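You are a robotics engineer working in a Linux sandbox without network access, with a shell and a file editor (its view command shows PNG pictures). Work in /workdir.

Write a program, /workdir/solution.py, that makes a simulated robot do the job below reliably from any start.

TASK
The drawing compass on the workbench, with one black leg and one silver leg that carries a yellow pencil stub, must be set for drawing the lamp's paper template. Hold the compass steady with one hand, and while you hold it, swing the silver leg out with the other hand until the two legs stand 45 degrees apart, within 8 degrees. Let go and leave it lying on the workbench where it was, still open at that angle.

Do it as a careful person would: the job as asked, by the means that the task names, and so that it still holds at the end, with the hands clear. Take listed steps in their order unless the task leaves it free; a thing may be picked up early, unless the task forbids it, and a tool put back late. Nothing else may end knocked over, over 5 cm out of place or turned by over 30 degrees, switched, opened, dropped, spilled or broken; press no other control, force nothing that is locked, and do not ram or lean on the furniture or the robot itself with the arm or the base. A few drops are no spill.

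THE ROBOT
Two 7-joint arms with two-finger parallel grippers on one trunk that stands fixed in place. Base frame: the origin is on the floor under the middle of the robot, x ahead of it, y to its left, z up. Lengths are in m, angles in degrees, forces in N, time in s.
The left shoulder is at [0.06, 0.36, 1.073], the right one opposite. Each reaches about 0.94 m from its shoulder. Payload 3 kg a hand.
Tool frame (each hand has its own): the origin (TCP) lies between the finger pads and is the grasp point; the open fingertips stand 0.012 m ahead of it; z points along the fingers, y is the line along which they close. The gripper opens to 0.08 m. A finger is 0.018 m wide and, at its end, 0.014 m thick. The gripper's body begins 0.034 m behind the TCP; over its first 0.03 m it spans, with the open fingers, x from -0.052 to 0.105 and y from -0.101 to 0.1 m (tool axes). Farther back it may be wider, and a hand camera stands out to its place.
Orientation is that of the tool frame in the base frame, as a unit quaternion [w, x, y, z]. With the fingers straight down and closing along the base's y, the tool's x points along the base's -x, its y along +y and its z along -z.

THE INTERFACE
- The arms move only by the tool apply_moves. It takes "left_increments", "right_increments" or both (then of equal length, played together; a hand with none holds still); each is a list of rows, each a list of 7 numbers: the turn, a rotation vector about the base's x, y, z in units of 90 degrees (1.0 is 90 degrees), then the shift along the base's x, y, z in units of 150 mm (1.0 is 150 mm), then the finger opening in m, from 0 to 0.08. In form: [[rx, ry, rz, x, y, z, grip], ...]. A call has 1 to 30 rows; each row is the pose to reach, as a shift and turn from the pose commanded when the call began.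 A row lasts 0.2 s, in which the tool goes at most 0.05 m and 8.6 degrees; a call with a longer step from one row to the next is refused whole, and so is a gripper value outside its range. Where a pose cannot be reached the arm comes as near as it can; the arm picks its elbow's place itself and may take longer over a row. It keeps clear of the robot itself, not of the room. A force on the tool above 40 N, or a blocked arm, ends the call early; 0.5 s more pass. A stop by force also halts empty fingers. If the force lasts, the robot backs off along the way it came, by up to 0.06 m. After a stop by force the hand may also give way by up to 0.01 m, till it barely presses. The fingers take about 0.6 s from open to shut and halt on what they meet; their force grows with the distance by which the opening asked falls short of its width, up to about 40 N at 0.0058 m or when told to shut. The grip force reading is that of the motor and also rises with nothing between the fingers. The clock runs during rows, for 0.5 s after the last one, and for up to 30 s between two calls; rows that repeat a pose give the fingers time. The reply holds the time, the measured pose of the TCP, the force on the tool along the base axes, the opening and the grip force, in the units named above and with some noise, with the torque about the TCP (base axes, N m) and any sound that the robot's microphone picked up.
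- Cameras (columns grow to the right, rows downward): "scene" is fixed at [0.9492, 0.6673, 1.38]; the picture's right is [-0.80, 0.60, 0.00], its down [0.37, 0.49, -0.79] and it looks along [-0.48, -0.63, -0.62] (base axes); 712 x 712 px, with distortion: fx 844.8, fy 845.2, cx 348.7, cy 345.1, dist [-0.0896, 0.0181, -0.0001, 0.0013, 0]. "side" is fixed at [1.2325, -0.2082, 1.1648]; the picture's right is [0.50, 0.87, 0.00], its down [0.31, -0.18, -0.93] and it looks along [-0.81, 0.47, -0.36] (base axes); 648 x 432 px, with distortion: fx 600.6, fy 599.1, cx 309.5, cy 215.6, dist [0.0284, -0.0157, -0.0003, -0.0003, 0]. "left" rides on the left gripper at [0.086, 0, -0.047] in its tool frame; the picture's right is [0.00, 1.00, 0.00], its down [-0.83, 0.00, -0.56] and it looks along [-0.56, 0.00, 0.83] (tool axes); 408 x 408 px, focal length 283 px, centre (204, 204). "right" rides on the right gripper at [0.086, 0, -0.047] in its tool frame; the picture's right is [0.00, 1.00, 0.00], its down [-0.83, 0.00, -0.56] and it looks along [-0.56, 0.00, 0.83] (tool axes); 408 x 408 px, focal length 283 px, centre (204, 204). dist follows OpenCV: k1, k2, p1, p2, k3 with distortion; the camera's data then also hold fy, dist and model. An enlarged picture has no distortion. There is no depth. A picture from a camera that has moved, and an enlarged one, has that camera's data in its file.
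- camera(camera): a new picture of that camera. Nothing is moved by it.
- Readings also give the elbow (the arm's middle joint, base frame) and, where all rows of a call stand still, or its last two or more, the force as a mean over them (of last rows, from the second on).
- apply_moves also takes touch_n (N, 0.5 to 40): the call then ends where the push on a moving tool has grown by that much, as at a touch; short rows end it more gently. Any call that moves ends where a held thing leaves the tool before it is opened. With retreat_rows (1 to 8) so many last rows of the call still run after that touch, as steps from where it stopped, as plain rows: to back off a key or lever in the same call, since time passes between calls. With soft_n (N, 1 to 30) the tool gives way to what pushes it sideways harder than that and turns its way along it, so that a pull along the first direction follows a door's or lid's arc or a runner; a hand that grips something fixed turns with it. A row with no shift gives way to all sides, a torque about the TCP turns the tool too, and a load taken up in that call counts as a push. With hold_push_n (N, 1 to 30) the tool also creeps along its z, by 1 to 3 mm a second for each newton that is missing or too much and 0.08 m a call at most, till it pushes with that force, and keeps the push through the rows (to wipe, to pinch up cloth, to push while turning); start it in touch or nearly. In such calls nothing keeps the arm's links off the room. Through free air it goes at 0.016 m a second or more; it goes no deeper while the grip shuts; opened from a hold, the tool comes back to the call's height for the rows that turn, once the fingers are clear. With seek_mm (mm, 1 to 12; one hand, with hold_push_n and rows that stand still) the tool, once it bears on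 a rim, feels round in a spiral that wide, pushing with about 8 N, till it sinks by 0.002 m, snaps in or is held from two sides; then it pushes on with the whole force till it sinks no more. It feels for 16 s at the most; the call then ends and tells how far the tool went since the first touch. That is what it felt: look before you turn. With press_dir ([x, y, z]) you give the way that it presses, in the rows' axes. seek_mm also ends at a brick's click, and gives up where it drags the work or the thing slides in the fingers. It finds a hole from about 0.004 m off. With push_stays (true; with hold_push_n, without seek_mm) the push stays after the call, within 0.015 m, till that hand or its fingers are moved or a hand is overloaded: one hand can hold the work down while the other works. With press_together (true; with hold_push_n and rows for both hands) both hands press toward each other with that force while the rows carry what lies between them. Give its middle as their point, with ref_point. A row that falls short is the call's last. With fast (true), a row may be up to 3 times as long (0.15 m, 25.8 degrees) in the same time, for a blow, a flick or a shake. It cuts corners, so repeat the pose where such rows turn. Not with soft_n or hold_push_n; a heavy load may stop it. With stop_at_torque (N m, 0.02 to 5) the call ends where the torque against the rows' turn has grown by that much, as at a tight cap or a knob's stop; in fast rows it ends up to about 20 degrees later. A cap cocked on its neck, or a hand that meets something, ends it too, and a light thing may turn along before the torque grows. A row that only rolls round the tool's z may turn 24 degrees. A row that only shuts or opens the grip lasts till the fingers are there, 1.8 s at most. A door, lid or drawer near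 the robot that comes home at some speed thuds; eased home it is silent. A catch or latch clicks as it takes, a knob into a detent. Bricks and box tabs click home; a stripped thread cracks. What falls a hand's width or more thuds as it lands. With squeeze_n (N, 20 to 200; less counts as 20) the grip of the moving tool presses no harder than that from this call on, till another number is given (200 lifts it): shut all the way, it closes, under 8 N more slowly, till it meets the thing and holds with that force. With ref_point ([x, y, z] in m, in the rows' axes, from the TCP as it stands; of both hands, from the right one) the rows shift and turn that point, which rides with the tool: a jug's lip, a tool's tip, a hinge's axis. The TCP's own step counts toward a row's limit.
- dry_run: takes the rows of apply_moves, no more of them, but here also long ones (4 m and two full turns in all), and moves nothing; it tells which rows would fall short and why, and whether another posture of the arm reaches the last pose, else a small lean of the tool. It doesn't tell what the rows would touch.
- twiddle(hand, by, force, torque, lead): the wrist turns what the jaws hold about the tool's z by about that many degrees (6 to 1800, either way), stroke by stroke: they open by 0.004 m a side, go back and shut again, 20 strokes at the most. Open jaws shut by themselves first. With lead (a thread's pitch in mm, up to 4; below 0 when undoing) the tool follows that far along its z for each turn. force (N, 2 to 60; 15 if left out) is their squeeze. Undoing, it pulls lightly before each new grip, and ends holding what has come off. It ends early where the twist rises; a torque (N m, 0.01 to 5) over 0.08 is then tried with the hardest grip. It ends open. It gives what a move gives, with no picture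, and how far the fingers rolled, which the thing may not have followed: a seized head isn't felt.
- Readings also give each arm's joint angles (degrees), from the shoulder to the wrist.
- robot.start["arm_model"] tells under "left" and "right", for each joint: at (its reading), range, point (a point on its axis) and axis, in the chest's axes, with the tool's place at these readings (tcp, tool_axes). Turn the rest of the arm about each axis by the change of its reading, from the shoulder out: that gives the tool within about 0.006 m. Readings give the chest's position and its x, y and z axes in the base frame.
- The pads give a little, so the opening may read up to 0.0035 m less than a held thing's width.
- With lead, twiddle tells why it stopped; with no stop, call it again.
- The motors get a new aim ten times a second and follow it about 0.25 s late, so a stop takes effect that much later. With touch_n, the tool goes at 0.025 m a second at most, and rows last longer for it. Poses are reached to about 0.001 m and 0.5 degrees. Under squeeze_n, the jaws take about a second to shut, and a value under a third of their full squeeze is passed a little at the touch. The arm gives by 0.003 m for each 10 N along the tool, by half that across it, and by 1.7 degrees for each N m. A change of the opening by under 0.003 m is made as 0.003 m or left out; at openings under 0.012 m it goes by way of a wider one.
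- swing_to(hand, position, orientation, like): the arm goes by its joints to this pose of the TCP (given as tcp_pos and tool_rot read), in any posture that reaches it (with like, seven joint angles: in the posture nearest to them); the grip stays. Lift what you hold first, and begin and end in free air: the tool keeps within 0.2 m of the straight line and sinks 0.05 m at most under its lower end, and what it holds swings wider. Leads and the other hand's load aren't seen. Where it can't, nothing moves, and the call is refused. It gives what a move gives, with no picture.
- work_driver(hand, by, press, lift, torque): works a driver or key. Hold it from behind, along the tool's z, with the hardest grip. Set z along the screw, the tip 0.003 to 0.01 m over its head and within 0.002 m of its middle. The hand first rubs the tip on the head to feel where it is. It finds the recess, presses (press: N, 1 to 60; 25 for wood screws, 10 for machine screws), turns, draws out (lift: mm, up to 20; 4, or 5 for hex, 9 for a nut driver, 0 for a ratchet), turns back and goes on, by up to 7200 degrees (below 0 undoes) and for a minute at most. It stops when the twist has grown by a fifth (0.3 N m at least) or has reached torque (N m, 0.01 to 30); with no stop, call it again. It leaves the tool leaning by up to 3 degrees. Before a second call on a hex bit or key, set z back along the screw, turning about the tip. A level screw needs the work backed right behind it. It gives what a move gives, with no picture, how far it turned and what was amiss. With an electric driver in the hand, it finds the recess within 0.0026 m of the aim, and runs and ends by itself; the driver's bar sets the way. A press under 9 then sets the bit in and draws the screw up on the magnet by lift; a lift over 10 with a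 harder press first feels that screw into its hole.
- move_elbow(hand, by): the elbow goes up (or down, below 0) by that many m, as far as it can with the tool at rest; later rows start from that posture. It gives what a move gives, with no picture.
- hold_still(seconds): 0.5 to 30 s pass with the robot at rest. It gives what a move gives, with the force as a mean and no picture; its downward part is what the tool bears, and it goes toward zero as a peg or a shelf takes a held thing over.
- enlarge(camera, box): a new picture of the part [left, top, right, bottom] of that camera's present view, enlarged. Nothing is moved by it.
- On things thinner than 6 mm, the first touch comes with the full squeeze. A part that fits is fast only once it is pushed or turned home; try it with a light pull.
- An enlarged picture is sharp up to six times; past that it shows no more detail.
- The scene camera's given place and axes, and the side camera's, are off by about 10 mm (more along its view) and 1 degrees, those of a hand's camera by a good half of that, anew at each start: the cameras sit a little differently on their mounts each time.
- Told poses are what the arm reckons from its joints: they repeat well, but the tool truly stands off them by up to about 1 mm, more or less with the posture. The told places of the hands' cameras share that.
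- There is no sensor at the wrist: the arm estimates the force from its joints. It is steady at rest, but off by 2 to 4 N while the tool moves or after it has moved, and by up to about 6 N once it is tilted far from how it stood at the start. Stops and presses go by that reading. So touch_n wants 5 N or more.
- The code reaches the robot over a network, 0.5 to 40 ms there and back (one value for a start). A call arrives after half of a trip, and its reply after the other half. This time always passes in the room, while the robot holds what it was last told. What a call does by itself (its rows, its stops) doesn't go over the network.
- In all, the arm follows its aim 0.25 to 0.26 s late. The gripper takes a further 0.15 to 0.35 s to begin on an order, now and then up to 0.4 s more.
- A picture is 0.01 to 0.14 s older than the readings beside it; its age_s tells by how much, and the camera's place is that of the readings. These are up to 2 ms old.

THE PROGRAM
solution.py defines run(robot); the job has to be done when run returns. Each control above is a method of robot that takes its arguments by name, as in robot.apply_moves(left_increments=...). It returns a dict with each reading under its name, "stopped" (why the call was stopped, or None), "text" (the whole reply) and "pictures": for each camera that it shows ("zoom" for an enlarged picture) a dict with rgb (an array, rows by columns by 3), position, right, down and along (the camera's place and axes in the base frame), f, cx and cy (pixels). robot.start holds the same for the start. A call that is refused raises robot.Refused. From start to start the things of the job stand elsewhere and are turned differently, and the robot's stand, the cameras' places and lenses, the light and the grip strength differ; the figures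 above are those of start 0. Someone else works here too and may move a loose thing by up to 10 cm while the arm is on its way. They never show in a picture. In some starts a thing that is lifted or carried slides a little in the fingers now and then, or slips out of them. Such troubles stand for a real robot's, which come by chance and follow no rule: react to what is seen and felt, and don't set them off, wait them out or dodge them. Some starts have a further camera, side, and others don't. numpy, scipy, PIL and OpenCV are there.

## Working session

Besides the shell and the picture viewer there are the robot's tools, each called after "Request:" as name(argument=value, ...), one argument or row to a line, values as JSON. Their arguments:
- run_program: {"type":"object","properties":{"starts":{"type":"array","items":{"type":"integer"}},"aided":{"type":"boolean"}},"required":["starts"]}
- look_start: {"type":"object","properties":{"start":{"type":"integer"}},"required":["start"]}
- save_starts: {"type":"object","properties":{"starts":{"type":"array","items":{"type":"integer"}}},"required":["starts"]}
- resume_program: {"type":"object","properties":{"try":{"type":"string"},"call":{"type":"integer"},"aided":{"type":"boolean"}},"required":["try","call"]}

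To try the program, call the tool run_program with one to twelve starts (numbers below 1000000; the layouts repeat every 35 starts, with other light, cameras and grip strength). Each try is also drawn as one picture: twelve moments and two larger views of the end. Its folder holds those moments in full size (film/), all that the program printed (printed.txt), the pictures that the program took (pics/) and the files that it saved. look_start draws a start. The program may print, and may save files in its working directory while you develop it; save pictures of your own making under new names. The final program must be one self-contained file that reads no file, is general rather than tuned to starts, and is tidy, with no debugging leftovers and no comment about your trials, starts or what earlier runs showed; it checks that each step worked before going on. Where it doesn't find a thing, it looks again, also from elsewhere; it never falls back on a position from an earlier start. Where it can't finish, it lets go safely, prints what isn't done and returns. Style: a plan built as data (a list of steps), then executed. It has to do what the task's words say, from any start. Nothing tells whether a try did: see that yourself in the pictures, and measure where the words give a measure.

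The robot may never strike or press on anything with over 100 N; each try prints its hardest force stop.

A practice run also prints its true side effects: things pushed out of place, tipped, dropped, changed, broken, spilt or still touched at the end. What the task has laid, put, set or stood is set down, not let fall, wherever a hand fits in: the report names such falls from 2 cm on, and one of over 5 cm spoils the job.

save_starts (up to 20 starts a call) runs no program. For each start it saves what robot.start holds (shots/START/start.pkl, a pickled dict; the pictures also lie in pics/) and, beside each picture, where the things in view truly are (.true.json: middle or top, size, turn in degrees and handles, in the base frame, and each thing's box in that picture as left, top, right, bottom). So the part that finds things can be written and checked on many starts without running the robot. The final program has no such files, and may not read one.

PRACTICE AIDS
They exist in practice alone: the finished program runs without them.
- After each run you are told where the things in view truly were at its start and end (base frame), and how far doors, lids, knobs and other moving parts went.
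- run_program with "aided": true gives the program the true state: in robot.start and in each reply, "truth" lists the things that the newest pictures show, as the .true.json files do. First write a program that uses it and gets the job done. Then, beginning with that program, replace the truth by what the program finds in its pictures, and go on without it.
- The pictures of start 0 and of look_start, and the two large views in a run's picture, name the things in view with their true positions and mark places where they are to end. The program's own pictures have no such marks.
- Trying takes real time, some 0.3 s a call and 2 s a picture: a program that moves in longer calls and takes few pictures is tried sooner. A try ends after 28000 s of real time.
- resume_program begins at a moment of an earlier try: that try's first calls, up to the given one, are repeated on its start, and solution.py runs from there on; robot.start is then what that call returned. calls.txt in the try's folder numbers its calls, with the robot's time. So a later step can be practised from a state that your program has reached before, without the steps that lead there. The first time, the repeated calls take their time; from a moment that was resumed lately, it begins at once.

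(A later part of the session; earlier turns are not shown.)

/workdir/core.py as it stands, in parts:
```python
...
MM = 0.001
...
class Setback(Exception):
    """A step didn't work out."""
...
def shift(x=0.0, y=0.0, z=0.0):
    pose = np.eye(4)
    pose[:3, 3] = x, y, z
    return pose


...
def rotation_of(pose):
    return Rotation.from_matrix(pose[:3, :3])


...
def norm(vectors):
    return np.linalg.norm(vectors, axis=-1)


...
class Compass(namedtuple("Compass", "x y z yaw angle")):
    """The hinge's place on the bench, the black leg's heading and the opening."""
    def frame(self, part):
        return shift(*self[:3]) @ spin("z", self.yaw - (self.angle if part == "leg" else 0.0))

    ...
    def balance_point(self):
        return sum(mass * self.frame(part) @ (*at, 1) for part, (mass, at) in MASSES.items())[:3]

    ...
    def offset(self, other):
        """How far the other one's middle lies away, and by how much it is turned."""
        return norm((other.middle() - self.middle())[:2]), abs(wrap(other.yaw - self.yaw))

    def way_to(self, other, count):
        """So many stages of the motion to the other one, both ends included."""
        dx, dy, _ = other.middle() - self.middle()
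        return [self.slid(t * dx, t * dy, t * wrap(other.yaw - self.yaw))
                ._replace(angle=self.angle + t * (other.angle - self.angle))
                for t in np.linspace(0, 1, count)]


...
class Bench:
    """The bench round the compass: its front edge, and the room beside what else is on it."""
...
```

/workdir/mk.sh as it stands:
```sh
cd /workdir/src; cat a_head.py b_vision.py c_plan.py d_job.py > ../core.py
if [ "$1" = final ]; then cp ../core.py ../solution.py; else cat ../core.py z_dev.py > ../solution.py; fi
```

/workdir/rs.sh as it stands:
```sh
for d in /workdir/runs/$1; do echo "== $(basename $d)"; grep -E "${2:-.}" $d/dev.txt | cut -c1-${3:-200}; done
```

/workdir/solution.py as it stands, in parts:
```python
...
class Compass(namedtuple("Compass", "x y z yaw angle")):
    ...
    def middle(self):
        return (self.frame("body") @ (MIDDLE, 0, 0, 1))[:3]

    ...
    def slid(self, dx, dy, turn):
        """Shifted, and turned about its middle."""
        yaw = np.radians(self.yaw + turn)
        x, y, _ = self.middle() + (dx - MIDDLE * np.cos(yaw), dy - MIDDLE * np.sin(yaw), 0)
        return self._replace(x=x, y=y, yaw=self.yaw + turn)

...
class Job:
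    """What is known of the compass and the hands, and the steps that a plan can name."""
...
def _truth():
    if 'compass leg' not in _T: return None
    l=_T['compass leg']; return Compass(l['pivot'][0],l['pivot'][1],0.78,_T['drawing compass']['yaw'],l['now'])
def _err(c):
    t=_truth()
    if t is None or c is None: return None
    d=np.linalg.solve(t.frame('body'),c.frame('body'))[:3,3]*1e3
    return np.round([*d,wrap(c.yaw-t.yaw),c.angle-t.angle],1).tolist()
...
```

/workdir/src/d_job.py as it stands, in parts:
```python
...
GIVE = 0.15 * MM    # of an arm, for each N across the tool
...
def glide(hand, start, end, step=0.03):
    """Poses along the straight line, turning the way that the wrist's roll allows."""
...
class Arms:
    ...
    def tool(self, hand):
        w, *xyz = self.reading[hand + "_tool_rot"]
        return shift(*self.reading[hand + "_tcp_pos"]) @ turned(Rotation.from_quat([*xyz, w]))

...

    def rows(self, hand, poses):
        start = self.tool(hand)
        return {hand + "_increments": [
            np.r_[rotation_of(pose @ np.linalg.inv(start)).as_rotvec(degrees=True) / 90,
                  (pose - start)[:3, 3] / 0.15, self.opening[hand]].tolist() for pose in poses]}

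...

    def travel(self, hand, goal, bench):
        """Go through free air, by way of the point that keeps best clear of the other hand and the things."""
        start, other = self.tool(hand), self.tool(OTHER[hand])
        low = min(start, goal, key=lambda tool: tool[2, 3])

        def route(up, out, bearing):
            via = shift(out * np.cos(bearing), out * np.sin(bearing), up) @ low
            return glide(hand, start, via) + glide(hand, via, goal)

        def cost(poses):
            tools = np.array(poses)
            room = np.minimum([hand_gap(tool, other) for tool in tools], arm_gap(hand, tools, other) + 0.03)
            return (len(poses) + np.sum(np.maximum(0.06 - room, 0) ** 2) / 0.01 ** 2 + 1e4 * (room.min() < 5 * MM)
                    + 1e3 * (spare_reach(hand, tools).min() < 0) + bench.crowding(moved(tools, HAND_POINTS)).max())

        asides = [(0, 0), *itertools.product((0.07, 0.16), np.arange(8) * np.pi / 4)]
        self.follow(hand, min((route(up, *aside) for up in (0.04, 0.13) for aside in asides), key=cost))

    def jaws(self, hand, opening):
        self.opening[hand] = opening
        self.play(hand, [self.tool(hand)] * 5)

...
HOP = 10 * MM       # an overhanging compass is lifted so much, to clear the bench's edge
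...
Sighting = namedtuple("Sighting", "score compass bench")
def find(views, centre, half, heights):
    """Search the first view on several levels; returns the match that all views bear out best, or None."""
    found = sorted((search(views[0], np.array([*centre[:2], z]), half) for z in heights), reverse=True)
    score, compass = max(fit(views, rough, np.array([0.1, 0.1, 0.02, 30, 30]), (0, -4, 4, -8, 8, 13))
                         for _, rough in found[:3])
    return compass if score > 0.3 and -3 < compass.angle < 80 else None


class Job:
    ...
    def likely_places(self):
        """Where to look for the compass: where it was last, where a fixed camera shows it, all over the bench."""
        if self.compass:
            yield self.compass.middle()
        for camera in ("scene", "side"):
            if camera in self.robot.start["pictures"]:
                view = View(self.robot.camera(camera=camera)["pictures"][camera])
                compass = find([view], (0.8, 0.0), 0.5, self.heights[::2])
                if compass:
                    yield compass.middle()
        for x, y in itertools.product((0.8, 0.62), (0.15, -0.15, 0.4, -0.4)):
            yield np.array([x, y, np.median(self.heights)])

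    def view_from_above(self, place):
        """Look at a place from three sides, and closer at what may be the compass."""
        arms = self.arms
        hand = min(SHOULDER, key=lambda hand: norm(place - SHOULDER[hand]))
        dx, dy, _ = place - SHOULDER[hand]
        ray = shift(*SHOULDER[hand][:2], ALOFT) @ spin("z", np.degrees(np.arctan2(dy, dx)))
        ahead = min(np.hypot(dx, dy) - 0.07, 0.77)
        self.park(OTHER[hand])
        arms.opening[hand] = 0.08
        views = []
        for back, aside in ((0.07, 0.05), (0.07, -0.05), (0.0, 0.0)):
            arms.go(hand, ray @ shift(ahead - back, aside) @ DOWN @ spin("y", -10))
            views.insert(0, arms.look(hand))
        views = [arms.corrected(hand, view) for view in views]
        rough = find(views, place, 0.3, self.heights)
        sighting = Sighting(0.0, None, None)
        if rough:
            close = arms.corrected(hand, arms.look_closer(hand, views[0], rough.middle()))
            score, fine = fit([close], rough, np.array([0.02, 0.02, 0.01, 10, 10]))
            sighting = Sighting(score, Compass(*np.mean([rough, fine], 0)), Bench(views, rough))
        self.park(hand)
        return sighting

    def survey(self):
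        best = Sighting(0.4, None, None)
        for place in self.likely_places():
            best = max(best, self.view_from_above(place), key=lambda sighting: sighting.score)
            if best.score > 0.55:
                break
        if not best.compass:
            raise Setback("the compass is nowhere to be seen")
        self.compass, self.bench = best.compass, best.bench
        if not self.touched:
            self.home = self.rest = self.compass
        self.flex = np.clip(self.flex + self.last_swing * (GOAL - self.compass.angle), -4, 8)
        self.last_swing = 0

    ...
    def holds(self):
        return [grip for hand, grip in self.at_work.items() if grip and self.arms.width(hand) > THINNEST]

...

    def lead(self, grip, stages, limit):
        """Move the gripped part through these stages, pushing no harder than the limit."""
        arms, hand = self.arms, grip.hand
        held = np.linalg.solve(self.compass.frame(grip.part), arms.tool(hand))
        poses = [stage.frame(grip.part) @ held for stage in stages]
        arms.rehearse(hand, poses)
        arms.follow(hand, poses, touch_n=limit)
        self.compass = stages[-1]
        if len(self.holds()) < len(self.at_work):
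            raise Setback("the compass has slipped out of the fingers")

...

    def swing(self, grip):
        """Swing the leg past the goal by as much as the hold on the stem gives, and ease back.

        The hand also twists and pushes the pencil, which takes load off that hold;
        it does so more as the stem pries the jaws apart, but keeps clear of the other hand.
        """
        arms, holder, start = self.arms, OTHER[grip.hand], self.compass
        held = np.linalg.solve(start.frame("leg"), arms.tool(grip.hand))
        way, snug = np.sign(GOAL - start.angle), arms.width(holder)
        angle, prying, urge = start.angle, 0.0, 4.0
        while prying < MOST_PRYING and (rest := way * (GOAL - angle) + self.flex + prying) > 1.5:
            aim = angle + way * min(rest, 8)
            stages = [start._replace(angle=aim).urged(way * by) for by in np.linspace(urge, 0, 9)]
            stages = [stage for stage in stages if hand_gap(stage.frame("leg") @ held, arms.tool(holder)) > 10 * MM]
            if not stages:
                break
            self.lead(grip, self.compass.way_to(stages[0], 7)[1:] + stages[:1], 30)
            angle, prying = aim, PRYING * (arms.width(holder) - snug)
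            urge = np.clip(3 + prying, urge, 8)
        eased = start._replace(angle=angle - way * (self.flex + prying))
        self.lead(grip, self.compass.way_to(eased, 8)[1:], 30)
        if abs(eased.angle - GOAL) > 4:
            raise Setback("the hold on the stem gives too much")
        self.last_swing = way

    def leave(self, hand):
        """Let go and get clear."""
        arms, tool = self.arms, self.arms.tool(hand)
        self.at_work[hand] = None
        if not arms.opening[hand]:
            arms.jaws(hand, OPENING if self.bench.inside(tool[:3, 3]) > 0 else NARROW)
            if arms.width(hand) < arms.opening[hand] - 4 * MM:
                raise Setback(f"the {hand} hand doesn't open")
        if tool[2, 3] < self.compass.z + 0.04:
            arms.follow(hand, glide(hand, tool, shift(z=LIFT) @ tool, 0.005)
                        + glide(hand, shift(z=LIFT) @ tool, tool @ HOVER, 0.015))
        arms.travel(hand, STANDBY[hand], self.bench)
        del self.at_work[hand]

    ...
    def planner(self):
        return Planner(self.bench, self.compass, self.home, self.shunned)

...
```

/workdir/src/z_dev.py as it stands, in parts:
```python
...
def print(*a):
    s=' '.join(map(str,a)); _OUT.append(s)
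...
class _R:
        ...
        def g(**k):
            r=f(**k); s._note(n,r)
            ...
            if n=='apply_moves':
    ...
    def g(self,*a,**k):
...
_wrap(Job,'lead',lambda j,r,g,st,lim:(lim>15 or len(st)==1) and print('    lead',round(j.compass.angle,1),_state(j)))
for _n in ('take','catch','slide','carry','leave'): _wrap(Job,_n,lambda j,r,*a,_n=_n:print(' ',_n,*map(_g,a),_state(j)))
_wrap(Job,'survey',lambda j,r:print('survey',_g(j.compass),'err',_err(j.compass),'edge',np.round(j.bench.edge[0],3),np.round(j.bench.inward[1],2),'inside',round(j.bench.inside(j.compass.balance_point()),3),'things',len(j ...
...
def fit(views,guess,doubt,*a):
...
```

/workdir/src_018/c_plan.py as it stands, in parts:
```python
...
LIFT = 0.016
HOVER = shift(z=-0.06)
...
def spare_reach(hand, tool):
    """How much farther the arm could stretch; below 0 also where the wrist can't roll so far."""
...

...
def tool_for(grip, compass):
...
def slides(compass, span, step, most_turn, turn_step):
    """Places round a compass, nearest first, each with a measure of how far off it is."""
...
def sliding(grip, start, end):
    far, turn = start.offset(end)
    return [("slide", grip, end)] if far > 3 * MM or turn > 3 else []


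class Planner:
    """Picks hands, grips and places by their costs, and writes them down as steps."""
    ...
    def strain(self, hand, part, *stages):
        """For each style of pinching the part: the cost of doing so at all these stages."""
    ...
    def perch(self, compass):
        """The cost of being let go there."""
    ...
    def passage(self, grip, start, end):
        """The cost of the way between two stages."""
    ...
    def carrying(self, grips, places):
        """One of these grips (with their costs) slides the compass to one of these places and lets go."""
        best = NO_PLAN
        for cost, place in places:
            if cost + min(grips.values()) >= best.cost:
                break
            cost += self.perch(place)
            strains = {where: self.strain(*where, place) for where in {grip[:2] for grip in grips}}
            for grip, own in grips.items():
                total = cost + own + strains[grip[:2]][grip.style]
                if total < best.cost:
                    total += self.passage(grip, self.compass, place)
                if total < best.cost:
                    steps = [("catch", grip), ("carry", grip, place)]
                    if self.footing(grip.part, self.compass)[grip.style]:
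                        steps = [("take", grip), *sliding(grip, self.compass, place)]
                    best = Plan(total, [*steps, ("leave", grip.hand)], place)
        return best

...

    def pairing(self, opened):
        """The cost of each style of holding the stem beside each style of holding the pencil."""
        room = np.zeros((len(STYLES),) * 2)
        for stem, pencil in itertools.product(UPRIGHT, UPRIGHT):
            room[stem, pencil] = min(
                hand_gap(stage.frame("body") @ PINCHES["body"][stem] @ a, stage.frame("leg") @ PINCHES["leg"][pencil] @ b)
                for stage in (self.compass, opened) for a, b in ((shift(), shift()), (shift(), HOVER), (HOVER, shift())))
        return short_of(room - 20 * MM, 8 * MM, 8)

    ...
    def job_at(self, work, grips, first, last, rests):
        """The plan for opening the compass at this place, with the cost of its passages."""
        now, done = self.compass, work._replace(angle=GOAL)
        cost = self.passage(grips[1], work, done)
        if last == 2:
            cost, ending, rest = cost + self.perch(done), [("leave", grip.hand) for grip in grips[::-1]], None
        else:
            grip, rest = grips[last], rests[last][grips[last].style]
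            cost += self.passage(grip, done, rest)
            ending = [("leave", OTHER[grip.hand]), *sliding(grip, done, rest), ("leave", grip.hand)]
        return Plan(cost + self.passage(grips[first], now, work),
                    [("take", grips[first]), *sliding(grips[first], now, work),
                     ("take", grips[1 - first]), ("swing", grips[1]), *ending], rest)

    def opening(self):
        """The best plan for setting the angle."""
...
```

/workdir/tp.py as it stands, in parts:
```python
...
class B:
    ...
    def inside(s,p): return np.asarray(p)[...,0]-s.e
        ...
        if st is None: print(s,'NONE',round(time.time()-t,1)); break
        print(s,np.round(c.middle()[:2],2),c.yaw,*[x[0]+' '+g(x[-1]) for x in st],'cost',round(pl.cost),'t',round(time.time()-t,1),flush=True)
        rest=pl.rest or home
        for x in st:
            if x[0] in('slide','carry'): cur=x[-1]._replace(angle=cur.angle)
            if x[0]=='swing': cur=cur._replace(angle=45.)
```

```bash
cd /workdir && python - <<'E'
s=open('src/d_job.py').read()
def rep(a,b,n=1):
    global s
    assert s.count(a)==n,(a,s.count(a))
    s=s.replace(a,b)
a=s.index("    def rows(self, hand, poses):"); b=s.index("    def travel(")
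s=s[:a]+'''    def rows(self, paths):
        """The arguments for a move along paths, which give equally many poses for each moving hand."""
        def row(hand, pose):
            start = self.tool(hand)
            turn = rotation_of(pose @ np.linalg.inv(start)).as_rotvec(degrees=True)
            return np.r_[turn / 90, (pose - start)[:3, 3] / 0.15, self.opening[hand]].tolist()

        return {hand + "_increments": [row(hand, pose) for pose in poses] for hand, poses in paths.items()}

    def play(self, paths, **options):
        """Go along the paths; returns why the hands stopped early, or None."""
        for first in range(0, max(map(len, paths.values())), 30):
            rows = self.rows({hand: poses[first:first + 30] for hand, poses in paths.items()})
            self.reading = self.robot.apply_moves(**rows, **options)
            if self.reading["stopped"]:
                break
        return self.reading["stopped"]

    def follow(self, paths, **options):
        """Go along the paths and make sure of arriving."""
        stopped = self.play({hand: poses + poses[-1:] for hand, poses in paths.items()}, **options)
        leeway = 5 * MM + GIVE * options.get("touch_n", 0)
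        for hand, poses in paths.items():
            miss = np.linalg.solve(poses[-1], self.tool(hand))
            if stopped or norm(miss[:3, 3]) > leeway or np.degrees(rotation_of(miss).magnitude()) > 4:
                raise Setback(f"the {hand} hand didn't arrive ({stopped or 'it fell short'})")

    def go(self, hand, goal, step=0.03, **options):
        self.follow({hand: glide(hand, self.tool(hand), goal, step)}, **options)

    def sink(self, hand, goal):
        """Go slowly toward the goal; returns whether the hand touched something on the way."""
        return bool(self.play({hand: glide(hand, self.tool(hand), goal, 2 * MM)}, touch_n=5))

    def rehearse(self, paths):
        sparse = {hand: poses[::-1][::len(poses) // 30 + 1][::-1] for hand, poses in paths.items()}
        if "would fall short" in self.robot.dry_run(**self.rows(sparse))["text"]:
            raise Setback("an arm can't make that move")

'''+s[b:]
rep("self.follow(hand, min((route(up, *aside) for up in (0.04, 0.13) for aside in asides), key=cost))",
    "self.follow({hand: min((route(up, *aside) for up in (0.04, 0.13) for aside in asides), key=cost)})")
rep("self.play(hand, [self.tool(hand)] * 5)","self.play({hand: [self.tool(hand)] * 5})")
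rep('''            arms.follow(hand, glide(hand, tool, shift(z=LIFT) @ tool, 0.005)
                        + glide(hand, shift(z=LIFT) @ tool, tool @ HOVER, 0.015))
''','''            free = shift(z=LIFT) @ tool
            arms.follow({hand: glide(hand, tool, free, 0.005) + glide(hand, free, tool @ HOVER, 0.015)})
''')
a=s.index("    def lead("); b=s.index("    def swing(")
s=s[:a]+'''    def lead(self, grips, stages, limit):
        """Move the gripped parts through these stages, pushing no harder than the limit."""
        paths = {}
        for hand, part, _ in grips:
            held = np.linalg.solve(self.compass.frame(part), self.arms.tool(hand))
            paths[hand] = [stage.frame(part) @ held for stage in stages]
        self.arms.rehearse(paths)
        self.arms.follow(paths, touch_n=limit)
        self.compass = stages[-1]
        if len(self.holds()) < len(self.at_work):
            raise Setback("the compass has slipped out of the fingers")

    def slide(self, place, *grips):
        far, turn = self.compass.offset(place)
        stages = self.compass.way_to(place._replace(angle=self.compass.angle), int(far / 0.006 + turn / 3) + 2)
        self.lead(grips, stages[1:], 12)

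    def carry(self, place, grip):
        """Lift the compass clear of the bench's edge, take it to the place and set it down."""
        level = self.compass.z
        self.lead([grip], [self.compass._replace(z=level + HOP)], 12)
        self.slide(place, grip)
        self.arms.sink(grip.hand, shift(z=-HOP) @ self.arms.tool(grip.hand))
        self.compass = self.compass._replace(z=level)

    def secure(self, *grips):
        """Before one hand lets go: where the compass could fall, both slide it farther onto the bench."""
        place = self.planner().haven(grips)
        if place:
            self.slide(place, *grips)

'''+s[b:]
rep("self.lead(grip, self.compass.way_to(stages[0], 7)","self.lead([grip], self.compass.way_to(stages[0], 7)")
rep("self.lead(grip, self.compass.way_to(eased, 8)","self.lead([grip], self.compass.way_to(eased, 8)")
# sightings
rep('''    """Search the first view on several levels; returns the match that all views bear out best, or None."""''',
    '''    """Search the first view on several levels; returns the match that all views bear out best, with its score."""''')
rep("    return compass if score > 0.3 and -3 < compass.angle < 80 else None\n","    return (score, compass) if score > 0.3 and -3 < compass.angle < 80 else (0.0, None)\n")
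rep("compass = find([view], (0.8","_, compass = find([view], (0.8")
rep('''        rough = find(views, place, 0.3, self.heights)
        sighting = Sighting(0.0, None, None)
''','''        score, rough = find(views, place, 0.3, self.heights)
        sighting = Sighting(score, None, None)
''')
rep('''            score, fine = fit([close], rough, np.array([0.02, 0.02, 0.01, 10, 10]))
            sighting = Sighting(score, Compass(*np.mean([rough, fine], 0)), Bench(views, rough))
''','''            close_score, fine = fit([close], rough, np.array([0.02, 0.02, 0.01, 10, 10]))
            sighting = Sighting((score + close_score) / 2, Compass(*np.mean([rough, fine], 0)), Bench(views, rough))
''')
rep("best = Sighting(0.4, None, None)","best = Sighting(0.44, None, None)")
open('src/d_job.py','w').write(s)

s=open('src/c_plan.py').read()
rep('[("slide", grip, end)]','[("slide", end, grip)]')
rep('("carry", grip, place)','("carry", place, grip)')
rep('''("take", grips[1 - first]), ("swing", grips[1]), *ending], rest)''','''("take", grips[1 - first]), ("swing", grips[1]), ("secure", *grips), *ending], rest)''')
rep('''    def pairing(self, opened):''','''    def haven(self, grips):
        """Where the compass could fall as it lies: the place in reach of all these grips where it lies best."""
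        least, best = np.inf, None
        if np.isinf(self.perch(self.compass)):
            for far, place in slides(self.compass, 0.06, 0.01, 45, 5):
                cost = far / 2 + self.perch(place)
                for grip in grips:
                    if cost < least:
                        cost += self.strain(grip.hand, grip.part, place)[grip.style]
                    if cost < least:
                        cost += self.passage(grip, self.compass, place)
                if cost < least:
                    least, best = cost, place
        return best

    def pairing(self, opened):''')
open('src/c_plan.py','w').write(s)
s=open('src/z_dev.py').read()
rep("for _n in ('take','catch','slide','carry','leave')","for _n in ('take','catch','slide','carry','leave','secure')")
open('src/z_dev.py','w').write(s)
s=open('tp.py').read()
rep("x[0]+' '+g(x[-1])","x[0]+' '+g(x[1])")
rep("cur=x[-1]._replace(angle=cur.angle)","cur=x[1]._replace(angle=cur.angle)")
rep("            if x[0]=='swing'","""            if x[0]=='secure':
                t=time.time(); h=Planner(P.bench,cur,home,[]).haven(x[1:])
                if h: print('   haven',g(h),'inside',round(P.bench.inside(cur.balance_point()),3),'->',round(P.bench.inside(h.balance_point()),3),[float(spare_reach(q.hand,tool_for(q,h)).round(3)) for q in x[1:]],round(time.time()-t,1)); cur=h
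            if x[0]=='swing'""")
open('tp.py','w').write(s)
E
sh mk.sh; python tp.py 3 4 5 8 0; sed -i 's/3:0.832/3:0.835/' tp.py; python tp.py 3;  sed -i 's/3:0.835/3:0.829/' tp.py; python tp.py 3; sed -i 's/3:0.829/3:0.832/' tp.py
```

```text
3 [ 0.85 -0.02] -103.0 catch r:leg:out19 carry (60 -80 -10) leave r cost 349 t 0.6
3 [ 0.85 -0.02] -103.0 take r:leg:out19 slide (-20 20 20) take l:body:out14 swing r:leg:out19 secure l:body:out14 leave l slide (24 0 0) leave r cost 752 t 7.5
   haven (30 40 45) inside -0.024 -> 0.022 [0.004, 0.007] 0.5
4 [0.86 0.05] -84.0 take r:leg:in31c5 slide (-20 0 0) leave r cost 129 t 0.4
4 [0.86 0.05] -84.0 take l:body:out14 slide (-40 0 0) take r:leg:out19 swing r:leg:out19 secure l:body:out14 leave l slide (0 0 0) leave r cost 194 t 0.3
5 [0.68 0.15] -52.0 take l:body:out14 take r:leg:out19 swing r:leg:out19 secure l:body:out14 leave r slide (16 0 0) leave l cost 149 t 0.3
8 [ 0.82 -0.02] 99.0 take l:leg:in31c-5 slide (-20 0 0) leave l cost 132 t 0.3
8 [ 0.82 -0.02] 99.0 take r:body:out14 slide (-100 40 20) take l:leg:out19 swing l:leg:out19 secure r:body:out14 leave l slide (0 0 -8) leave r cost 320 t 0.5
0 [0.77 0.2 ] -155.0 take l:leg:out19 slide (-60 -40 -100) take r:body:out14 swing l:leg:out19 secure r:body:out14 leave r slide (0 0 0) leave l cost 374 t 0.9
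3 [ 0.85 -0.02] -103.0 catch r:leg:out19 carry (60 -80 -10) leave r cost 355 t 0.6
3 [ 0.85 -0.02] -103.0 take r:leg:out19 slide (-20 20 20) take l:body:out14 swing r:leg:out19 secure l:body:out14 leave l slide (24 0 0) leave r cost 793 t 7.8
   haven (30 40 45) inside -0.027 -> 0.019 [0.004, 0.007] 0.4
3 [ 0.85 -0.02] -103.0 catch r:leg:out19 carry (60 -40 -20) leave r cost 329 t 0.5
3 [ 0.85 -0.02] -103.0 take r:leg:out19 slide (-20 20 20) take l:body:out14 swing r:leg:out19 secure l:body:out14 leave l slide (16 0 0) leave r cost 707 t 7.9
   haven (30 40 45) inside -0.021 -> 0.025 [0.004, 0.007] 0.5
```

```bash
cd /workdir && cat > src/y_perturb.py <<'E'
_sv=Job.survey
def _survey(j):
    _sv(j)
    if not hasattr(j,'_p') and j.compass.middle()[0]<0.8:
        j._p=1; d=[(0.05,-0.06,0),(0.012,0.01,0),(0.0,0.025,8),(-0.02,0.0,-6),(0.006,-0.006,3)][int(abs(_truth().yaw))%5]
        j.compass=j.home=j.rest=j.compass.slid(*d); print('PERTURB',d,_err(j.compass))
Job.survey=_survey
E
sh mk.sh; cat src/y_perturb.py >> solution.py; python -c "import solution"
```

```text
(no output)
```

Request:
run_program(
  starts=[248,283,318,353,75,76,77,79,80,81,82,83],
  aided=true,
)

```text
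start 248: the program ran to its end; ended at 210 s after 88 calls; force stops 0; side effects: none; picture: runs/020_start248/film.png
truly, at the start (base frame, m): drawing compass middle [0.855, -0.02, 0.786], turned -103.0 degrees; compass leg middle [0.828, -0.029, 0.784], turned to 12.0 degrees (shut 0.0, open 75.0)
truly, at the end (base frame, m): drawing compass middle [0.879, -0.02, 0.786], turned -103.0 degrees; compass leg middle [0.827, 0.0, 0.784], turned to 43.5 degrees (shut 0.0, open 75.0)
truly, parts that move: compass leg turns from 0 (shut) to 75 (open) degrees: 12 at the start, 12 to 43.5 on the way, 43.5 at the end
Done: the compass lies in its place, open at 43 degrees.
cpu 55

start 283: the program ran to its end; ended at 208 s after 88 calls; force stops 0; side effects: none; picture: runs/020_start283/film.png
truly, at the start (base frame, m): drawing compass middle [0.855, -0.02, 0.786], turned -103.0 degrees; compass leg middle [0.828, -0.029, 0.784], turned to 12.0 degrees (shut 0.0, open 75.0)
truly, at the end (base frame, m): drawing compass middle [0.877, -0.02, 0.786], turned -104.0 degrees; compass leg middle [0.825, 0.002, 0.784], turned to 44.0 degrees (shut 0.0, open 75.0)
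truly, parts that move: compass leg turns from 0 (shut) to 75 (open) degrees: 12 at the start, 12 to 44 on the way, 44 at the end
Done: the compass lies in its place, open at 44 degrees.
cpu 54

start 318: the program ran to its end; ended at 210 s after 87 calls; force stops 0; side effects: none; picture: runs/020_start318/film.png
truly, at the start (base frame, m): drawing compass middle [0.855, -0.02, 0.786], turned -103.0 degrees; compass leg middle [0.828, -0.029, 0.784], turned to 12.0 degrees (shut 0.0, open 75.0)
truly, at the end (base frame, m): drawing compass middle [0.88, -0.014, 0.786], turned -101.0 degrees; compass leg middle [0.825, 0.007, 0.784], turned to 46.6 degrees (shut 0.0, open 75.0)
truly, parts that move: compass leg turns from 0 (shut) to 75 (open) degrees: 12 at the start, 12 to 46.7 on the way, 46.6 at the end
Done: the compass lies in its place, open at 46 degrees.
cpu 55

start 353: the program ran to its end; ended at 205 s after 88 calls; force stops 0; side effects: none; picture: runs/020_start353/film.png
truly, at the start (base frame, m): drawing compass middle [0.855, -0.02, 0.786], turned -103.0 degrees; compass leg middle [0.828, -0.029, 0.784], turned to 12.0 degrees (shut 0.0, open 75.0)
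truly, at the end (base frame, m): drawing compass middle [0.88, -0.017, 0.786], turned -102.0 degrees; compass leg middle [0.826, 0.005, 0.784], turned to 45.9 degrees (shut 0.0, open 75.0)
truly, parts that move: compass leg turns from 0 (shut) to 75 (open) degrees: 12 at the start, 12 to 46 on the way, 45.9 at the end
Done: the compass lies in its place, open at 46 degrees.
cpu 54

start 75: the program ran to its end; ended at 153 s after 70 calls; force stops 0; side effects: none; picture: runs/020_start75/film.png
truly, at the start (base frame, m): drawing compass middle [0.678, 0.147, 0.786], turned -52.0 degrees; compass leg middle [0.668, 0.121, 0.786], turned to 12.0 degrees (shut 0.0, open 75.0)
truly, at the end (base frame, m): drawing compass middle [0.686, 0.149, 0.786], turned -52.0 degrees; compass leg middle [0.634, 0.123, 0.786], turned to 46.4 degrees (shut 0.0, open 75.0)
truly, parts that move: compass leg turns from 0 (shut) to 75 (open) degrees: 12 at the start, 12 to 46.4 on the way, 46.4 at the end
Setback: the compass isn't where it should be.
Done: the compass lies in its place, open at 47 degrees.
cpu 44

start 76: the program ran to its end; ended at 410 s after 173 calls; force stops 0; side effects: none; picture: runs/020_start76/film.png
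truly, at the start (base frame, m): drawing compass middle [0.784, 0.172, 0.786], turned 157.0 degrees; compass leg middle [0.78, 0.2, 0.786], turned to 12.0 degrees (shut 0.0, open 75.0)
truly, at the end (base frame, m): drawing compass middle [0.785, 0.171, 0.786], turned 164.0 degrees; compass leg middle [0.811, 0.223, 0.786], turned to 46.3 degrees (shut 0.0, open 75.0)
truly, parts that move: compass leg turns from 0 (shut) to 75 (open) degrees: 12 at the start, 12 to 46.3 on the way, 46.3 at the end
Setback: the compass isn't where it should be.
Done: the compass lies in its place, open at 46 degrees.
cpu 168

start 77: the program ran to its end; ended at 141 s after 63 calls; force stops 0; side effects: none; picture: runs/020_start77/film.png
truly, at the start (base frame, m): drawing compass middle [0.702, 0.253, 0.786], turned -173.0 degrees; compass leg middle [0.684, 0.275, 0.786], turned to 12.0 degrees (shut 0.0, open 75.0); teaspoon middle [0.98, -0.115, 0.787], turned -8.0 degrees
truly, at the end (base frame, m): drawing compass middle [0.682, 0.251, 0.786], turned 179.0 degrees; compass leg middle [0.691, 0.307, 0.786], turned to 44.9 degrees (shut 0.0, open 75.0)
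truly, parts that move: compass leg turns from 0 (shut) to 75 (open) degrees: 12 at the start, 12 to 44.9 on the way, 44.9 at the end
Done: the compass lies in its place, open at 45 degrees.
cpu 31

start 79: the program ran to its end; ended at 135 s after 61 calls; force stops 0; side effects: none; picture: runs/020_start79/film.png
truly, at the start (base frame, m): drawing compass middle [0.872, 0.078, 0.786], turned -39.0 degrees; compass leg middle [0.869, 0.049, 0.786], turned to 12.0 degrees (shut 0.0, open 75.0)
truly, at the end (base frame, m): drawing compass middle [0.875, 0.076, 0.786], turned -37.0 degrees; compass leg middle [0.833, 0.036, 0.786], turned to 45.0 degrees (shut 0.0, open 75.0)
truly, parts that move: compass leg turns from 0 (shut) to 75 (open) degrees: 12 at the start, 11.9 to 45 on the way, 45 at the end
Done: the compass lies in its place, open at 46 degrees.
cpu 31

start 80: the program ran to its end; ended at 159 s after 74 calls; force stops 0; side effects: none; picture: runs/020_start80/film.png
truly, at the start (base frame, m): drawing compass middle [0.701, 0.287, 0.786], turned 7.0 degrees; compass leg middle [0.719, 0.265, 0.786], turned to 12.0 degrees (shut 0.0, open 75.0)
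truly, at the end (base frame, m): drawing compass middle [0.705, 0.287, 0.786], turned 7.0 degrees; compass leg middle [0.703, 0.23, 0.786], turned to 45.1 degrees (shut 0.0, open 75.0)
truly, parts that move: compass leg turns from 0 (shut) to 75 (open) degrees: 12 at the start, 12 to 45.1 on the way, 45.1 at the end
Setback: the compass isn't where it should be.
Done: the compass lies in its place, open at 46 degrees.
cpu 46

start 81: the program ran to its end; ended at 172 s after 74 calls; force stops 0; side effects: none; picture: runs/020_start81/film.png
truly, at the start (base frame, m): drawing compass middle [0.773, 0.11, 0.786], turned -171.0 degrees; compass leg middle [0.755, 0.131, 0.786], turned to 12.0 degrees (shut 0.0, open 75.0)
truly, at the end (base frame, m): drawing compass middle [0.779, 0.108, 0.786], turned -169.0 degrees; compass leg middle [0.779, 0.167, 0.786], turned to 46.8 degrees (shut 0.0, open 75.0)
truly, parts that move: compass leg turns from 0 (shut) to 75 (open) degrees: 12 at the start, 12 to 46.8 on the way, 46.8 at the end
Setback: the compass isn't where it should be.
Done: the compass lies in its place, open at 47 degrees.
cpu 45

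start 82: the program ran to its end; ended at 166 s after 73 calls; force stops 0; side effects: none; picture: runs/020_start82/film.png
truly, at the start (base frame, m): drawing compass middle [0.723, -0.108, 0.786], turned 7.0 degrees; compass leg middle [0.741, -0.13, 0.786], turned to 12.0 degrees (shut 0.0, open 75.0)
truly, at the end (base frame, m): drawing compass middle [0.726, -0.107, 0.786], turned 6.0 degrees; compass leg middle [0.722, -0.165, 0.786], turned to 45.5 degrees (shut 0.0, open 75.0)
truly, parts that move: compass leg turns from 0 (shut) to 75 (open) degrees: 12 at the start, 11.6 to 45.5 on the way, 45.5 at the end
Setback: the compass isn't where it should be.
Done: the compass lies in its place, open at 45 degrees.
cpu 44

start 83: the program ran to its end; ended at 189 s after 72 calls; force stops 0; side effects: none; picture: runs/020_start83/film.png
truly, at the start (base frame, m): drawing compass middle [0.772, -0.044, 0.786], turned -132.0 degrees; compass leg middle [0.744, -0.039, 0.786], turned to 12.0 degrees (shut 0.0, open 75.0)
truly, at the end (base frame, m): drawing compass middle [0.754, -0.036, 0.786], turned -135.0 degrees; compass leg middle [0.72, 0.006, 0.786], turned to 42.0 degrees (shut 0.0, open 75.0)
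truly, parts that move: compass leg turns from 0 (shut) to 75 (open) degrees: 12 at the start, 12 to 42 on the way, 42 at the end
Setback: the compass isn't where it should be.
Done: the compass lies in its place, open at 43 degrees.
cpu 69
```

```bash
cd /workdir && sh rs.sh '020_start248' 'secure|slide|leave|lead|stopped' 200; sh rs.sh '020_start76' '.' 230;  sh rs.sh '020_start83' '.' 230; sh rs.sh '020_start7[79]' 'PERT|fit|feel|shut|take' 200
```

```text
== 020_start248
plan [('catch', 'r:leg:out19'), ('carry', '(0.914 -0.081 247 12)', 'r:leg:out19'), ('leave', 'right')]
    lead 11.4 t=63.9 w=0.0241,0.0057 g=0.1,43.8 Mz=0.07,0.01 true=(0.855 -0.020 -102 12) err=[1.6, -0.1, 9.2, -1.1, -0.6]
  slide (0.914 -0.081 247 12) r:leg:out19 t=68.2 w=0.0241,0.0057 g=0.1,44.2 Mz=-0.01,-0.03 true=(0.915 -0.079 -113 12) err=[2.4, -0.2, 9.2, -0.2, -0.6]
  leave right t=79.5 w=0.0241,0.0235 g=0.1,0.1 Mz=0.18,-0.04 true=(0.915 -0.079 -113 12) err=[2.4, -0.2, -0.8, -0.2, -0.6]
plan [('take', 'r:leg:out19'), ('slide', '(0.834 -0.001 277 12)', 'r:leg:out19'), ('take', 'l:body:out14'), ('swing', 'r:leg:out19'), ('secure', 'l:body:out14', 'r:leg:out19'), ('leave', 'left'), ('sl
  slide (0.834 -0.001 277 12) r:leg:out19 t=138.7 w=0.0241,0.0057 g=0.1,43.9 Mz=0.09,0.22 true=(0.834 -0.001 -84 12) err=[-0.5, -1.3, -1.0, 1.0, -0.2]
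    lead 24.6 t=157.1 w=0.0055,0.0061 g=44.5,44.4 Mz=-0.42,0.87 true=(0.834 -0.000 -85 18) err=[2.2, 7.0, -1.0, 1.9, 6.5]
    lead 32.6 t=159.3 w=0.0053,0.0061 g=44.2,44.0 Mz=-0.35,0.78 true=(0.834 -0.000 -85 27) err=[3.3, 7.0, -1.0, 1.9, 5.9]
    lead 40.6 t=161.4 w=0.0053,0.0059 g=43.8,44.0 Mz=-0.31,0.68 true=(0.835 -0.000 -85 35) err=[4.4, 5.8, -1.0, 1.9, 5.6]
    lead 48.6 t=163.6 w=0.0053,0.0059 g=44.1,43.2 Mz=-0.49,0.6 true=(0.835 -0.000 -85 43) err=[5.5, 5.5, -1.0, 1.9, 5.3]
    lead 43.6 t=165.8 w=0.0053,0.0057 g=44.1,44.3 Mz=-0.04,-0.16 true=(0.836 -0.003 -83 43) err=[-0.3, -1.0, -1.0, -0.1, 0.2]
  slide (0.885 0.017 302 44) l:body:out14 r:leg:out19 t=170.7 w=0.0053,0.0057 g=44.2,44.0 Mz=0.03,0.15 true=(0.885 0.018 -58 43) err=[1.1, -0.7, -1.0, -0.1, 0.2]
  secure l:body:out14 r:leg:out19 t=170.7 w=0.0053,0.0057 g=44.2,44.0 Mz=0.03,0.15 true=(0.885 0.018 -58 43) err=[1.1, -0.7, -1.0, -0.1, 0.2]
  leave left t=179.9 w=0.0241,0.0057 g=0.2,43.8 Mz=0.11,0.12 true=(0.885 0.018 -58 44) err=[1.1, -0.7, -1.0, -0.1, 0.1]
  slide (0.878 -0.021 257 45) r:leg:out19 t=185.1 w=0.0241,0.0057 g=0.1,44.1 Mz=0.17,-0.07 true=(0.878 -0.020 -103 44) err=[1.5, -0.3, -1.0, -0.2, 0.1]
  leave right t=194.2 w=0.0241,0.0158 g=0.1,0.0 Mz=0.24,-0.04 true=(0.878 -0.020 -103 44) err=[1.5, -0.3, -1.0, -0.2, 0.1]
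== 020_start76
    fit 1 score 0.42 guess [-481.3, 305.2, -0.1, -65.6, 6.6] -> [-493.8, 304.4, -9.8, -66.9, 7.2]
    fit 1 score 0.34 guess [-485.7, 297.3, -3.7, -65.7, 6.8] -> [-490.9, 296.9, -5.6, -64.1, 5.5]
    fit 1 score 0.77 guess [-2.4, 1.6, -4.0, -1.1, 0.6] -> [-2.3, 0.6, -4.0, -1.5, -1.7]
survey (0.786 0.171 156 11) err [-2.4, 1.1, -4.0, -1.3, -0.5] edge 0.581 0.0 inside 0.215 things 8765 t 161.5
PERTURB (0.0, 0.025, 8) [7.8, -29.1, -4.0, 6.7, -0.5]
plan [('take', 'l:leg:out19'), ('slide', '(0.666 0.116 134 11)', 'l:leg:out19'), ('take', 'r:body:out14'), ('swing', 'l:leg:out19'), ('secure', 'r:body:out14', 'l:leg:out19'), ('leave', 'right'), ('slide', '(0.786 0.196 164 45)', 
    fit 1 score 0.1 guess [7.8, -29.1, -4.0, 6.7, -0.5] -> [4.8, -24.4, -4.0, 6.3, 1.5]
Setback: the compass isn't where it should be.
retreat [('leave', 'left')]
  leave left t=170.7 w=0.0238,0.0795 g=0.1,0.1 Mz=0.02,-0.08 true=(0.784 0.172 157 12) err=[7.8, -29.1, -4.0, 6.7, -0.5]
    fit 1 score 0.36 guess [-477.5, 300.7, 0.9, -65.8, 7.5] -> [-494.0, 302.4, -10.9, -67.0, 12.5]
    fit 1 score 0.78 guess [-2.2, 1.5, -3.9, -1.0, 0.8] -> [-0.3, 2.2, -1.7, -2.0, -1.9]
survey (0.785 0.171 155 11) err [-1.2, 1.8, -2.8, -1.5, -0.5] edge 0.58 0.0 inside 0.214 things 8807 t 314.5
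plan [('take', 'l:leg:out19'), ('slide', '(0.645 0.151 135 11)', 'l:leg:out19'), ('take', 'r:body:out14'), ('swing', 'l:leg:out19'), ('secure', 'r:body:out14', 'l:leg:out19'), ('leave', 'right'), ('slide', '(0.785 0.171 163 45)', 
    fit 1 score 0.76 guess [-1.2, 1.8, -2.8, -1.5, -0.5] -> [-4.2, 1.7, -2.8, -0.2, 0.4]
    feel 2.9
    fit 1 score 0.78 guess [-4.2, 1.7, 0.1, -0.2, 0.4] -> [1.1, 0.4, 0.1, -0.7, -0.7]
    shut 0.0058
  take l:leg:out19 t=330.1 w=0.0058,0.0795 g=36.3,0.1 Mz=0.07,-0.05 true=(0.784 0.172 157 12) err=[1.1, 0.4, 0.1, -0.7, -0.7]
  slide (0.645 0.151 135 11) l:leg:out19 t=337.5 w=0.0058,0.0795 g=36.3,0.1 Mz=0.12,-0.01 true=(0.645 0.150 136 12) err=[1.3, -0.3, 0.1, -0.5, -0.7]
    fit 1 score 0.6 guess [1.3, -0.3, 0.1, -0.5, -0.7] -> [1.4, -1.0, 0.1, 0.4, -0.3]
    feel 0.1
    shut 0.0055
  take r:body:out14 t=356.1 w=0.0058,0.0055 g=36.3,36.6 Mz=0.0,-0.35 true=(0.645 0.151 136 12) err=[0.7, -0.2, 0.1, 0.4, -0.4]
    lead 23.7 t=358.3 w=0.0061,0.0055 g=36.2,36.0 Mz=0.59,-0.55 true=(0.647 0.150 135 20) err=[1.5, 8.0, 0.1, 1.4, 4.2]
    lead 31.7 t=360.4 w=0.0061,0.0055 g=35.8,36.3 Mz=0.7,-0.68 true=(0.647 0.150 135 27) err=[2.6, 8.0, 0.1, 1.4, 4.5]
    lead 39.7 t=362.6 w=0.0061,0.0055 g=36.1,36.1 Mz=0.5,-0.6 true=(0.646 0.150 135 36) err=[3.0, 7.1, 0.1, 1.4, 4.1]
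    lead 47.7 t=364.7 w=0.0061,0.0055 g=35.9,36.2 Mz=0.55,-0.63 true=(0.646 0.150 135 44) err=[4.2, 6.8, 0.1, 1.4, 4.0]
    lead 50.0 t=366.9 w=0.0061,0.0055 g=35.8,36.2 Mz=0.6,-0.58 true=(0.646 0.150 135 46) err=[4.5, 6.7, 0.1, 1.4, 3.7]
    lead 45.0 t=369.0 w=0.0058,0.0055 g=35.6,35.8 Mz=-0.04,-0.33 true=(0.643 0.150 137 46) err=[-0.0, -0.9, 0.1, -0.6, -1.3]
  secure r:body:out14 l:leg:out19 t=369.0 w=0.0058,0.0055 g=35.6,35.8 Mz=-0.04,-0.33 true=(0.643 0.150 137 46) err=[-0.0, -0.9, 0.1, -0.6, -1.3]
  leave right t=380.6 w=0.0058,0.0244 g=35.9,0.0 Mz=-0.02,-0.01 true=(0.644 0.150 137 46) err=[0.7, -0.3, 0.1, -0.6, -1.3]
  slide (0.785 0.171 163 45) l:leg:out19 t=388.4 w=0.0058,0.0244 g=36.3,0.0 Mz=0.17,-0.01 true=(0.785 0.170 164 46) err=[1.2, -0.2, 0.1, -0.5, -1.3]
  leave left t=396.9 w=0.0238,0.0244 g=0.0,0.0 Mz=-0.11,-0.11 true=(0.785 0.170 164 46) err=[1.2, -0.2, 0.1, -0.5, -1.3]
    fit 1 score 0.86 guess [1.3, 0.8, 0.0, -0.5, 0.4] -> [-0.3, 1.1, -2.0, -0.3, -0.2]
survey (0.785 0.170 164 46) err [0.5, 1.0, -1.0, -0.4, 0.1] edge 0.484 0.0 inside 0.325 things 9939 t 410.4
plan []
Done: the compass lies in its place, open at 46 degrees.
cpu 168
== 020_start83
    fit 1 score 0.8 guess [1.4, -1.4, -3.3, 0.1, 0.0] -> [1.8, -0.8, -1.9, 0.1, 0.1]
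survey (0.771 -0.045 228 12) err [1.6, -1.1, -2.6, 0.1, 0.1] edge 0.681 0.0 inside 0.086 things 9643 t 41.4
PERTURB (0.0, 0.025, 8) [-16.5, -25.0, -2.6, 8.1, 0.1]
plan [('take', 'r:leg:out19'), ('slide', '(0.771 -0.020 266 12)', 'r:leg:out19'), ('take', 'l:body:out14'), ('swing', 'r:leg:out19'), ('secure', 'l:body:out14', 'r:leg:out19'), ('leave', 'left'), ('slide', '(0.771 -0.020 236 45)',
    fit 1 score 0.19 guess [-16.5, -25.0, -2.6, 8.1, 0.1] -> [-13.2, -22.7, -2.6, 10.8, 3.6]
Setback: the compass isn't where it should be.
retreat [('leave', 'right')]
  leave right t=51.5 w=0.0244,0.0241 g=0.0,0.0 Mz=-0.04,-0.05 true=(0.773 -0.044 -132 12) err=[-16.5, -25.0, -2.6, 8.1, 0.1]
    fit 1 score 0.83 guess [-0.2, -0.5, -4.4, 0.5, 0.2] -> [1.7, -0.3, -0.9, 0.1, 0.1]
survey (0.772 -0.045 228 12) err [0.8, -0.4, -2.7, 0.3, 0.2] edge 0.68 0.0 inside 0.088 things 9402 t 74.5
plan [('take', 'r:leg:out19'), ('slide', '(0.732 -0.065 258 12)', 'r:leg:out19'), ('take', 'l:body:out19'), ('swing', 'r:leg:out19'), ('secure', 'l:body:out19', 'r:leg:out19'), ('leave', 'left'), ('slide', '(0.756 -0.037 228 45)',
    fit 1 score 0.8 guess [0.8, -0.4, -2.7, 0.3, 0.2] -> [-3.9, 1.0, -2.7, 0.5, 0.5]
    feel 3.6
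    fit 1 score 0.65 guess [-3.9, 1.0, 0.9, 0.5, 0.5] -> [2.1, -1.7, 0.9, 0.4, -0.5]
    shut 0.0058
  take r:leg:out19 t=118.3 w=0.0244,0.0058 g=0.1,28.8 Mz=-0.09,0.25 true=(0.773 -0.044 -131 12) err=[2.8, -1.0, 0.9, -0.6, -0.5]
  slide (0.732 -0.065 258 12) r:leg:out19 t=122.6 w=0.0244,0.0058 g=0.0,28.6 Mz=-0.04,0.16 true=(0.734 -0.062 -101 12) err=[3.6, -1.0, 0.9, -0.7, -0.5]
    fit 1 score 0.57 guess [3.4, 0.0, 0.9, -0.7, -0.5] -> [0.7, -2.1, 0.9, -0.7, -0.8]
    feel -0.3
    shut 0.0055
  take l:body:out19 t=139.2 w=0.0055,0.0058 g=29.0,28.8 Mz=0.19,0.28 true=(0.732 -0.062 -101 12) err=[0.5, -1.1, 0.9, -0.7, -0.8]
    lead 23.2 t=141.4 w=0.0055,0.007 g=28.4,29.3 Mz=-0.49,0.77 true=(0.730 -0.057 -104 15) err=[3.6, 8.1, 0.9, 2.3, 8.5]
    lead 31.2 t=143.5 w=0.0055,0.007 g=29.1,28.8 Mz=-0.47,0.73 true=(0.730 -0.057 -104 22) err=[4.8, 8.2, 0.9, 2.3, 8.8]
    lead 39.2 t=145.7 w=0.0055,0.007 g=28.8,29.1 Mz=-0.36,0.8 true=(0.730 -0.058 -104 31) err=[4.9, 7.8, 0.9, 2.3, 8.3]
    lead 47.2 t=147.8 w=0.0055,0.0067 g=28.6,28.9 Mz=-0.32,0.82 true=(0.730 -0.058 -104 39) err=[6.1, 7.5, 0.9, 2.3, 8.3]
    lead 50.0 t=149.9 w=0.0055,0.0067 g=29.0,28.8 Mz=-0.29,0.81 true=(0.730 -0.058 -104 42) err=[6.4, 7.4, 0.9, 2.3, 8.1]
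    lead 45.0 t=152.1 w=0.0055,0.0058 g=29.2,29.0 Mz=-0.24,0.41 true=(0.728 -0.060 -104 42) err=[1.1, 1.1, 0.9, 2.3, 3.0]
  secure l:body:out19 r:leg:out19 t=152.1 w=0.0055,0.0058 g=29.2,29.0 Mz=-0.24,0.41 true=(0.728 -0.060 -104 42) err=[1.1, 1.1, 0.9, 2.3, 3.0]
  leave left t=162.2 w=0.0244,0.0058 g=0.0,28.9 Mz=0.01,0.32 true=(0.728 -0.062 -105 42) err=[-0.6, -0.3, 0.9, 3.3, 3.0]
  slide (0.756 -0.037 228 45) r:leg:out19 t=166.1 w=0.0244,0.0058 g=0.1,28.7 Mz=-0.01,0.33 true=(0.754 -0.035 -135 42) err=[-0.6, -0.4, 0.9, 3.3, 3.0]
  leave right t=175.0 w=0.0244,0.0148 g=0.0,0.1 Mz=-0.05,0.0 true=(0.754 -0.036 -135 42) err=[-1.3, -1.1, 0.9, 3.3, 3.0]
    fit 1 score 0.9 guess [1.4, -1.5, -2.7, 0.5, 1.3] -> [1.6, -0.9, -1.2, 0.6, 0.5]
survey (0.752 -0.037 226 43) err [1.5, -1.2, -1.9, 0.6, 0.9] edge 0.679 0.0 inside 0.067 things 9327 t 189.2
plan []
Done: the compass lies in its place, open at 43 degrees.
cpu 69
== 020_start77
    fit 1 score 0.87 guess [-3.5, 1.1, 1.2, -0.5, -1.1] -> [-3.1, 1.5, 2.2, -0.6, -0.3]
PERTURB (-0.02, 0.0, -6) [16.9, 4.2, 1.7, -6.5, -0.7]
plan [('take', 'l:body:out14'), ('slide', '(0.685 0.252 280 11)', 'l:body:out14'), ('take', 'r:leg:out19'), ('swing', 'r:leg:out19'), ('secure', 'l:body:out14', 'r:leg:out19'), ('leave', 'right'), ('s
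    fit 1 score 0.58 guess [16.9, 4.2, 1.7, -6.5, -0.7] -> [3.0, -0.0, 1.7, -0.6, -0.8]
    feel -1.5
    fit 1 score 0.6 guess [3.0, -0.0, 0.2, -0.6, -0.8] -> [4.6, -0.3, 0.2, -0.5, -0.6]
    shut 0.0052
  take l:body:out14 t=60.4 w=0.0052,0.0236 g=30.9,0.1 Mz=-0.1,0.19 true=(0.696 0.252 -173 12) err=[-1.5, -0.6, 0.2, -0.5, -1.1]
    fit 1 score 0.93 guess [-1.2, -0.9, 0.2, -0.5, -1.1] -> [-2.7, 1.3, 0.2, 0.2, 0.6]
    feel 0.7
    shut 0.006
  take r:leg:out19 t=85.3 w=0.0052,0.006 g=30.8,31.4 Mz=-0.02,0.09 true=(0.687 0.252 -79 12) err=[-1.7, 1.1, 0.2, 0.2, 0.9]
    fit 1 score 0.94 guess [-4.2, 0.3, 1.7, 0.1, 0.0] -> [-5.0, 0.6, 0.8, 0.3, -0.4]
== 020_start79
    fit 1 score 0.75 guess [5.6, 2.1, -2.5, 0.6, 1.0] -> [2.4, -0.1, 2.5, 1.6, 1.5]
plan [('take', 'l:body:out14'), ('slide', '(0.816 0.077 272 13)', 'l:body:out14'), ('take', 'r:leg:out19'), ('swing', 'r:leg:out19'), ('secure', 'l:body:out14', 'r:leg:out19'), ('leave', 'right'), ('s
    fit 1 score 0.44 guess [4.0, 1.0, -0.0, 1.1, 1.3] -> [0.3, -0.4, -0.0, 0.6, -0.0]
    feel 0.3
    fit 1 score 0.44 guess [0.3, -0.4, 0.3, 0.6, -0.0] -> [-0.1, -0.4, 0.3, 0.6, -0.1]
    shut 0.0055
  take l:body:out14 t=59.3 w=0.0055,0.0238 g=34.6,0.0 Mz=0.25,0.07 true=(0.873 0.076 -39 12) err=[-2.2, 0.6, 0.3, 0.6, -0.1]
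    fit 1 score 0.96 guess [-3.1, 0.6, 0.3, 0.1, -0.1] -> [0.4, 2.6, 0.3, -0.9, 0.1]
    feel -0.3
    shut 0.006
  take r:leg:out19 t=81.4 w=0.0055,0.006 g=35.1,34.8 Mz=0.07,0.26 true=(0.816 0.074 -88 12) err=[0.4, 2.6, 0.3, -0.9, 0.2]
    fit 1 score 0.75 guess [3.1, 1.4, -1.5, 0.3, 0.9] -> [1.5, -0.2, 1.5, 1.1, 1.2]
```

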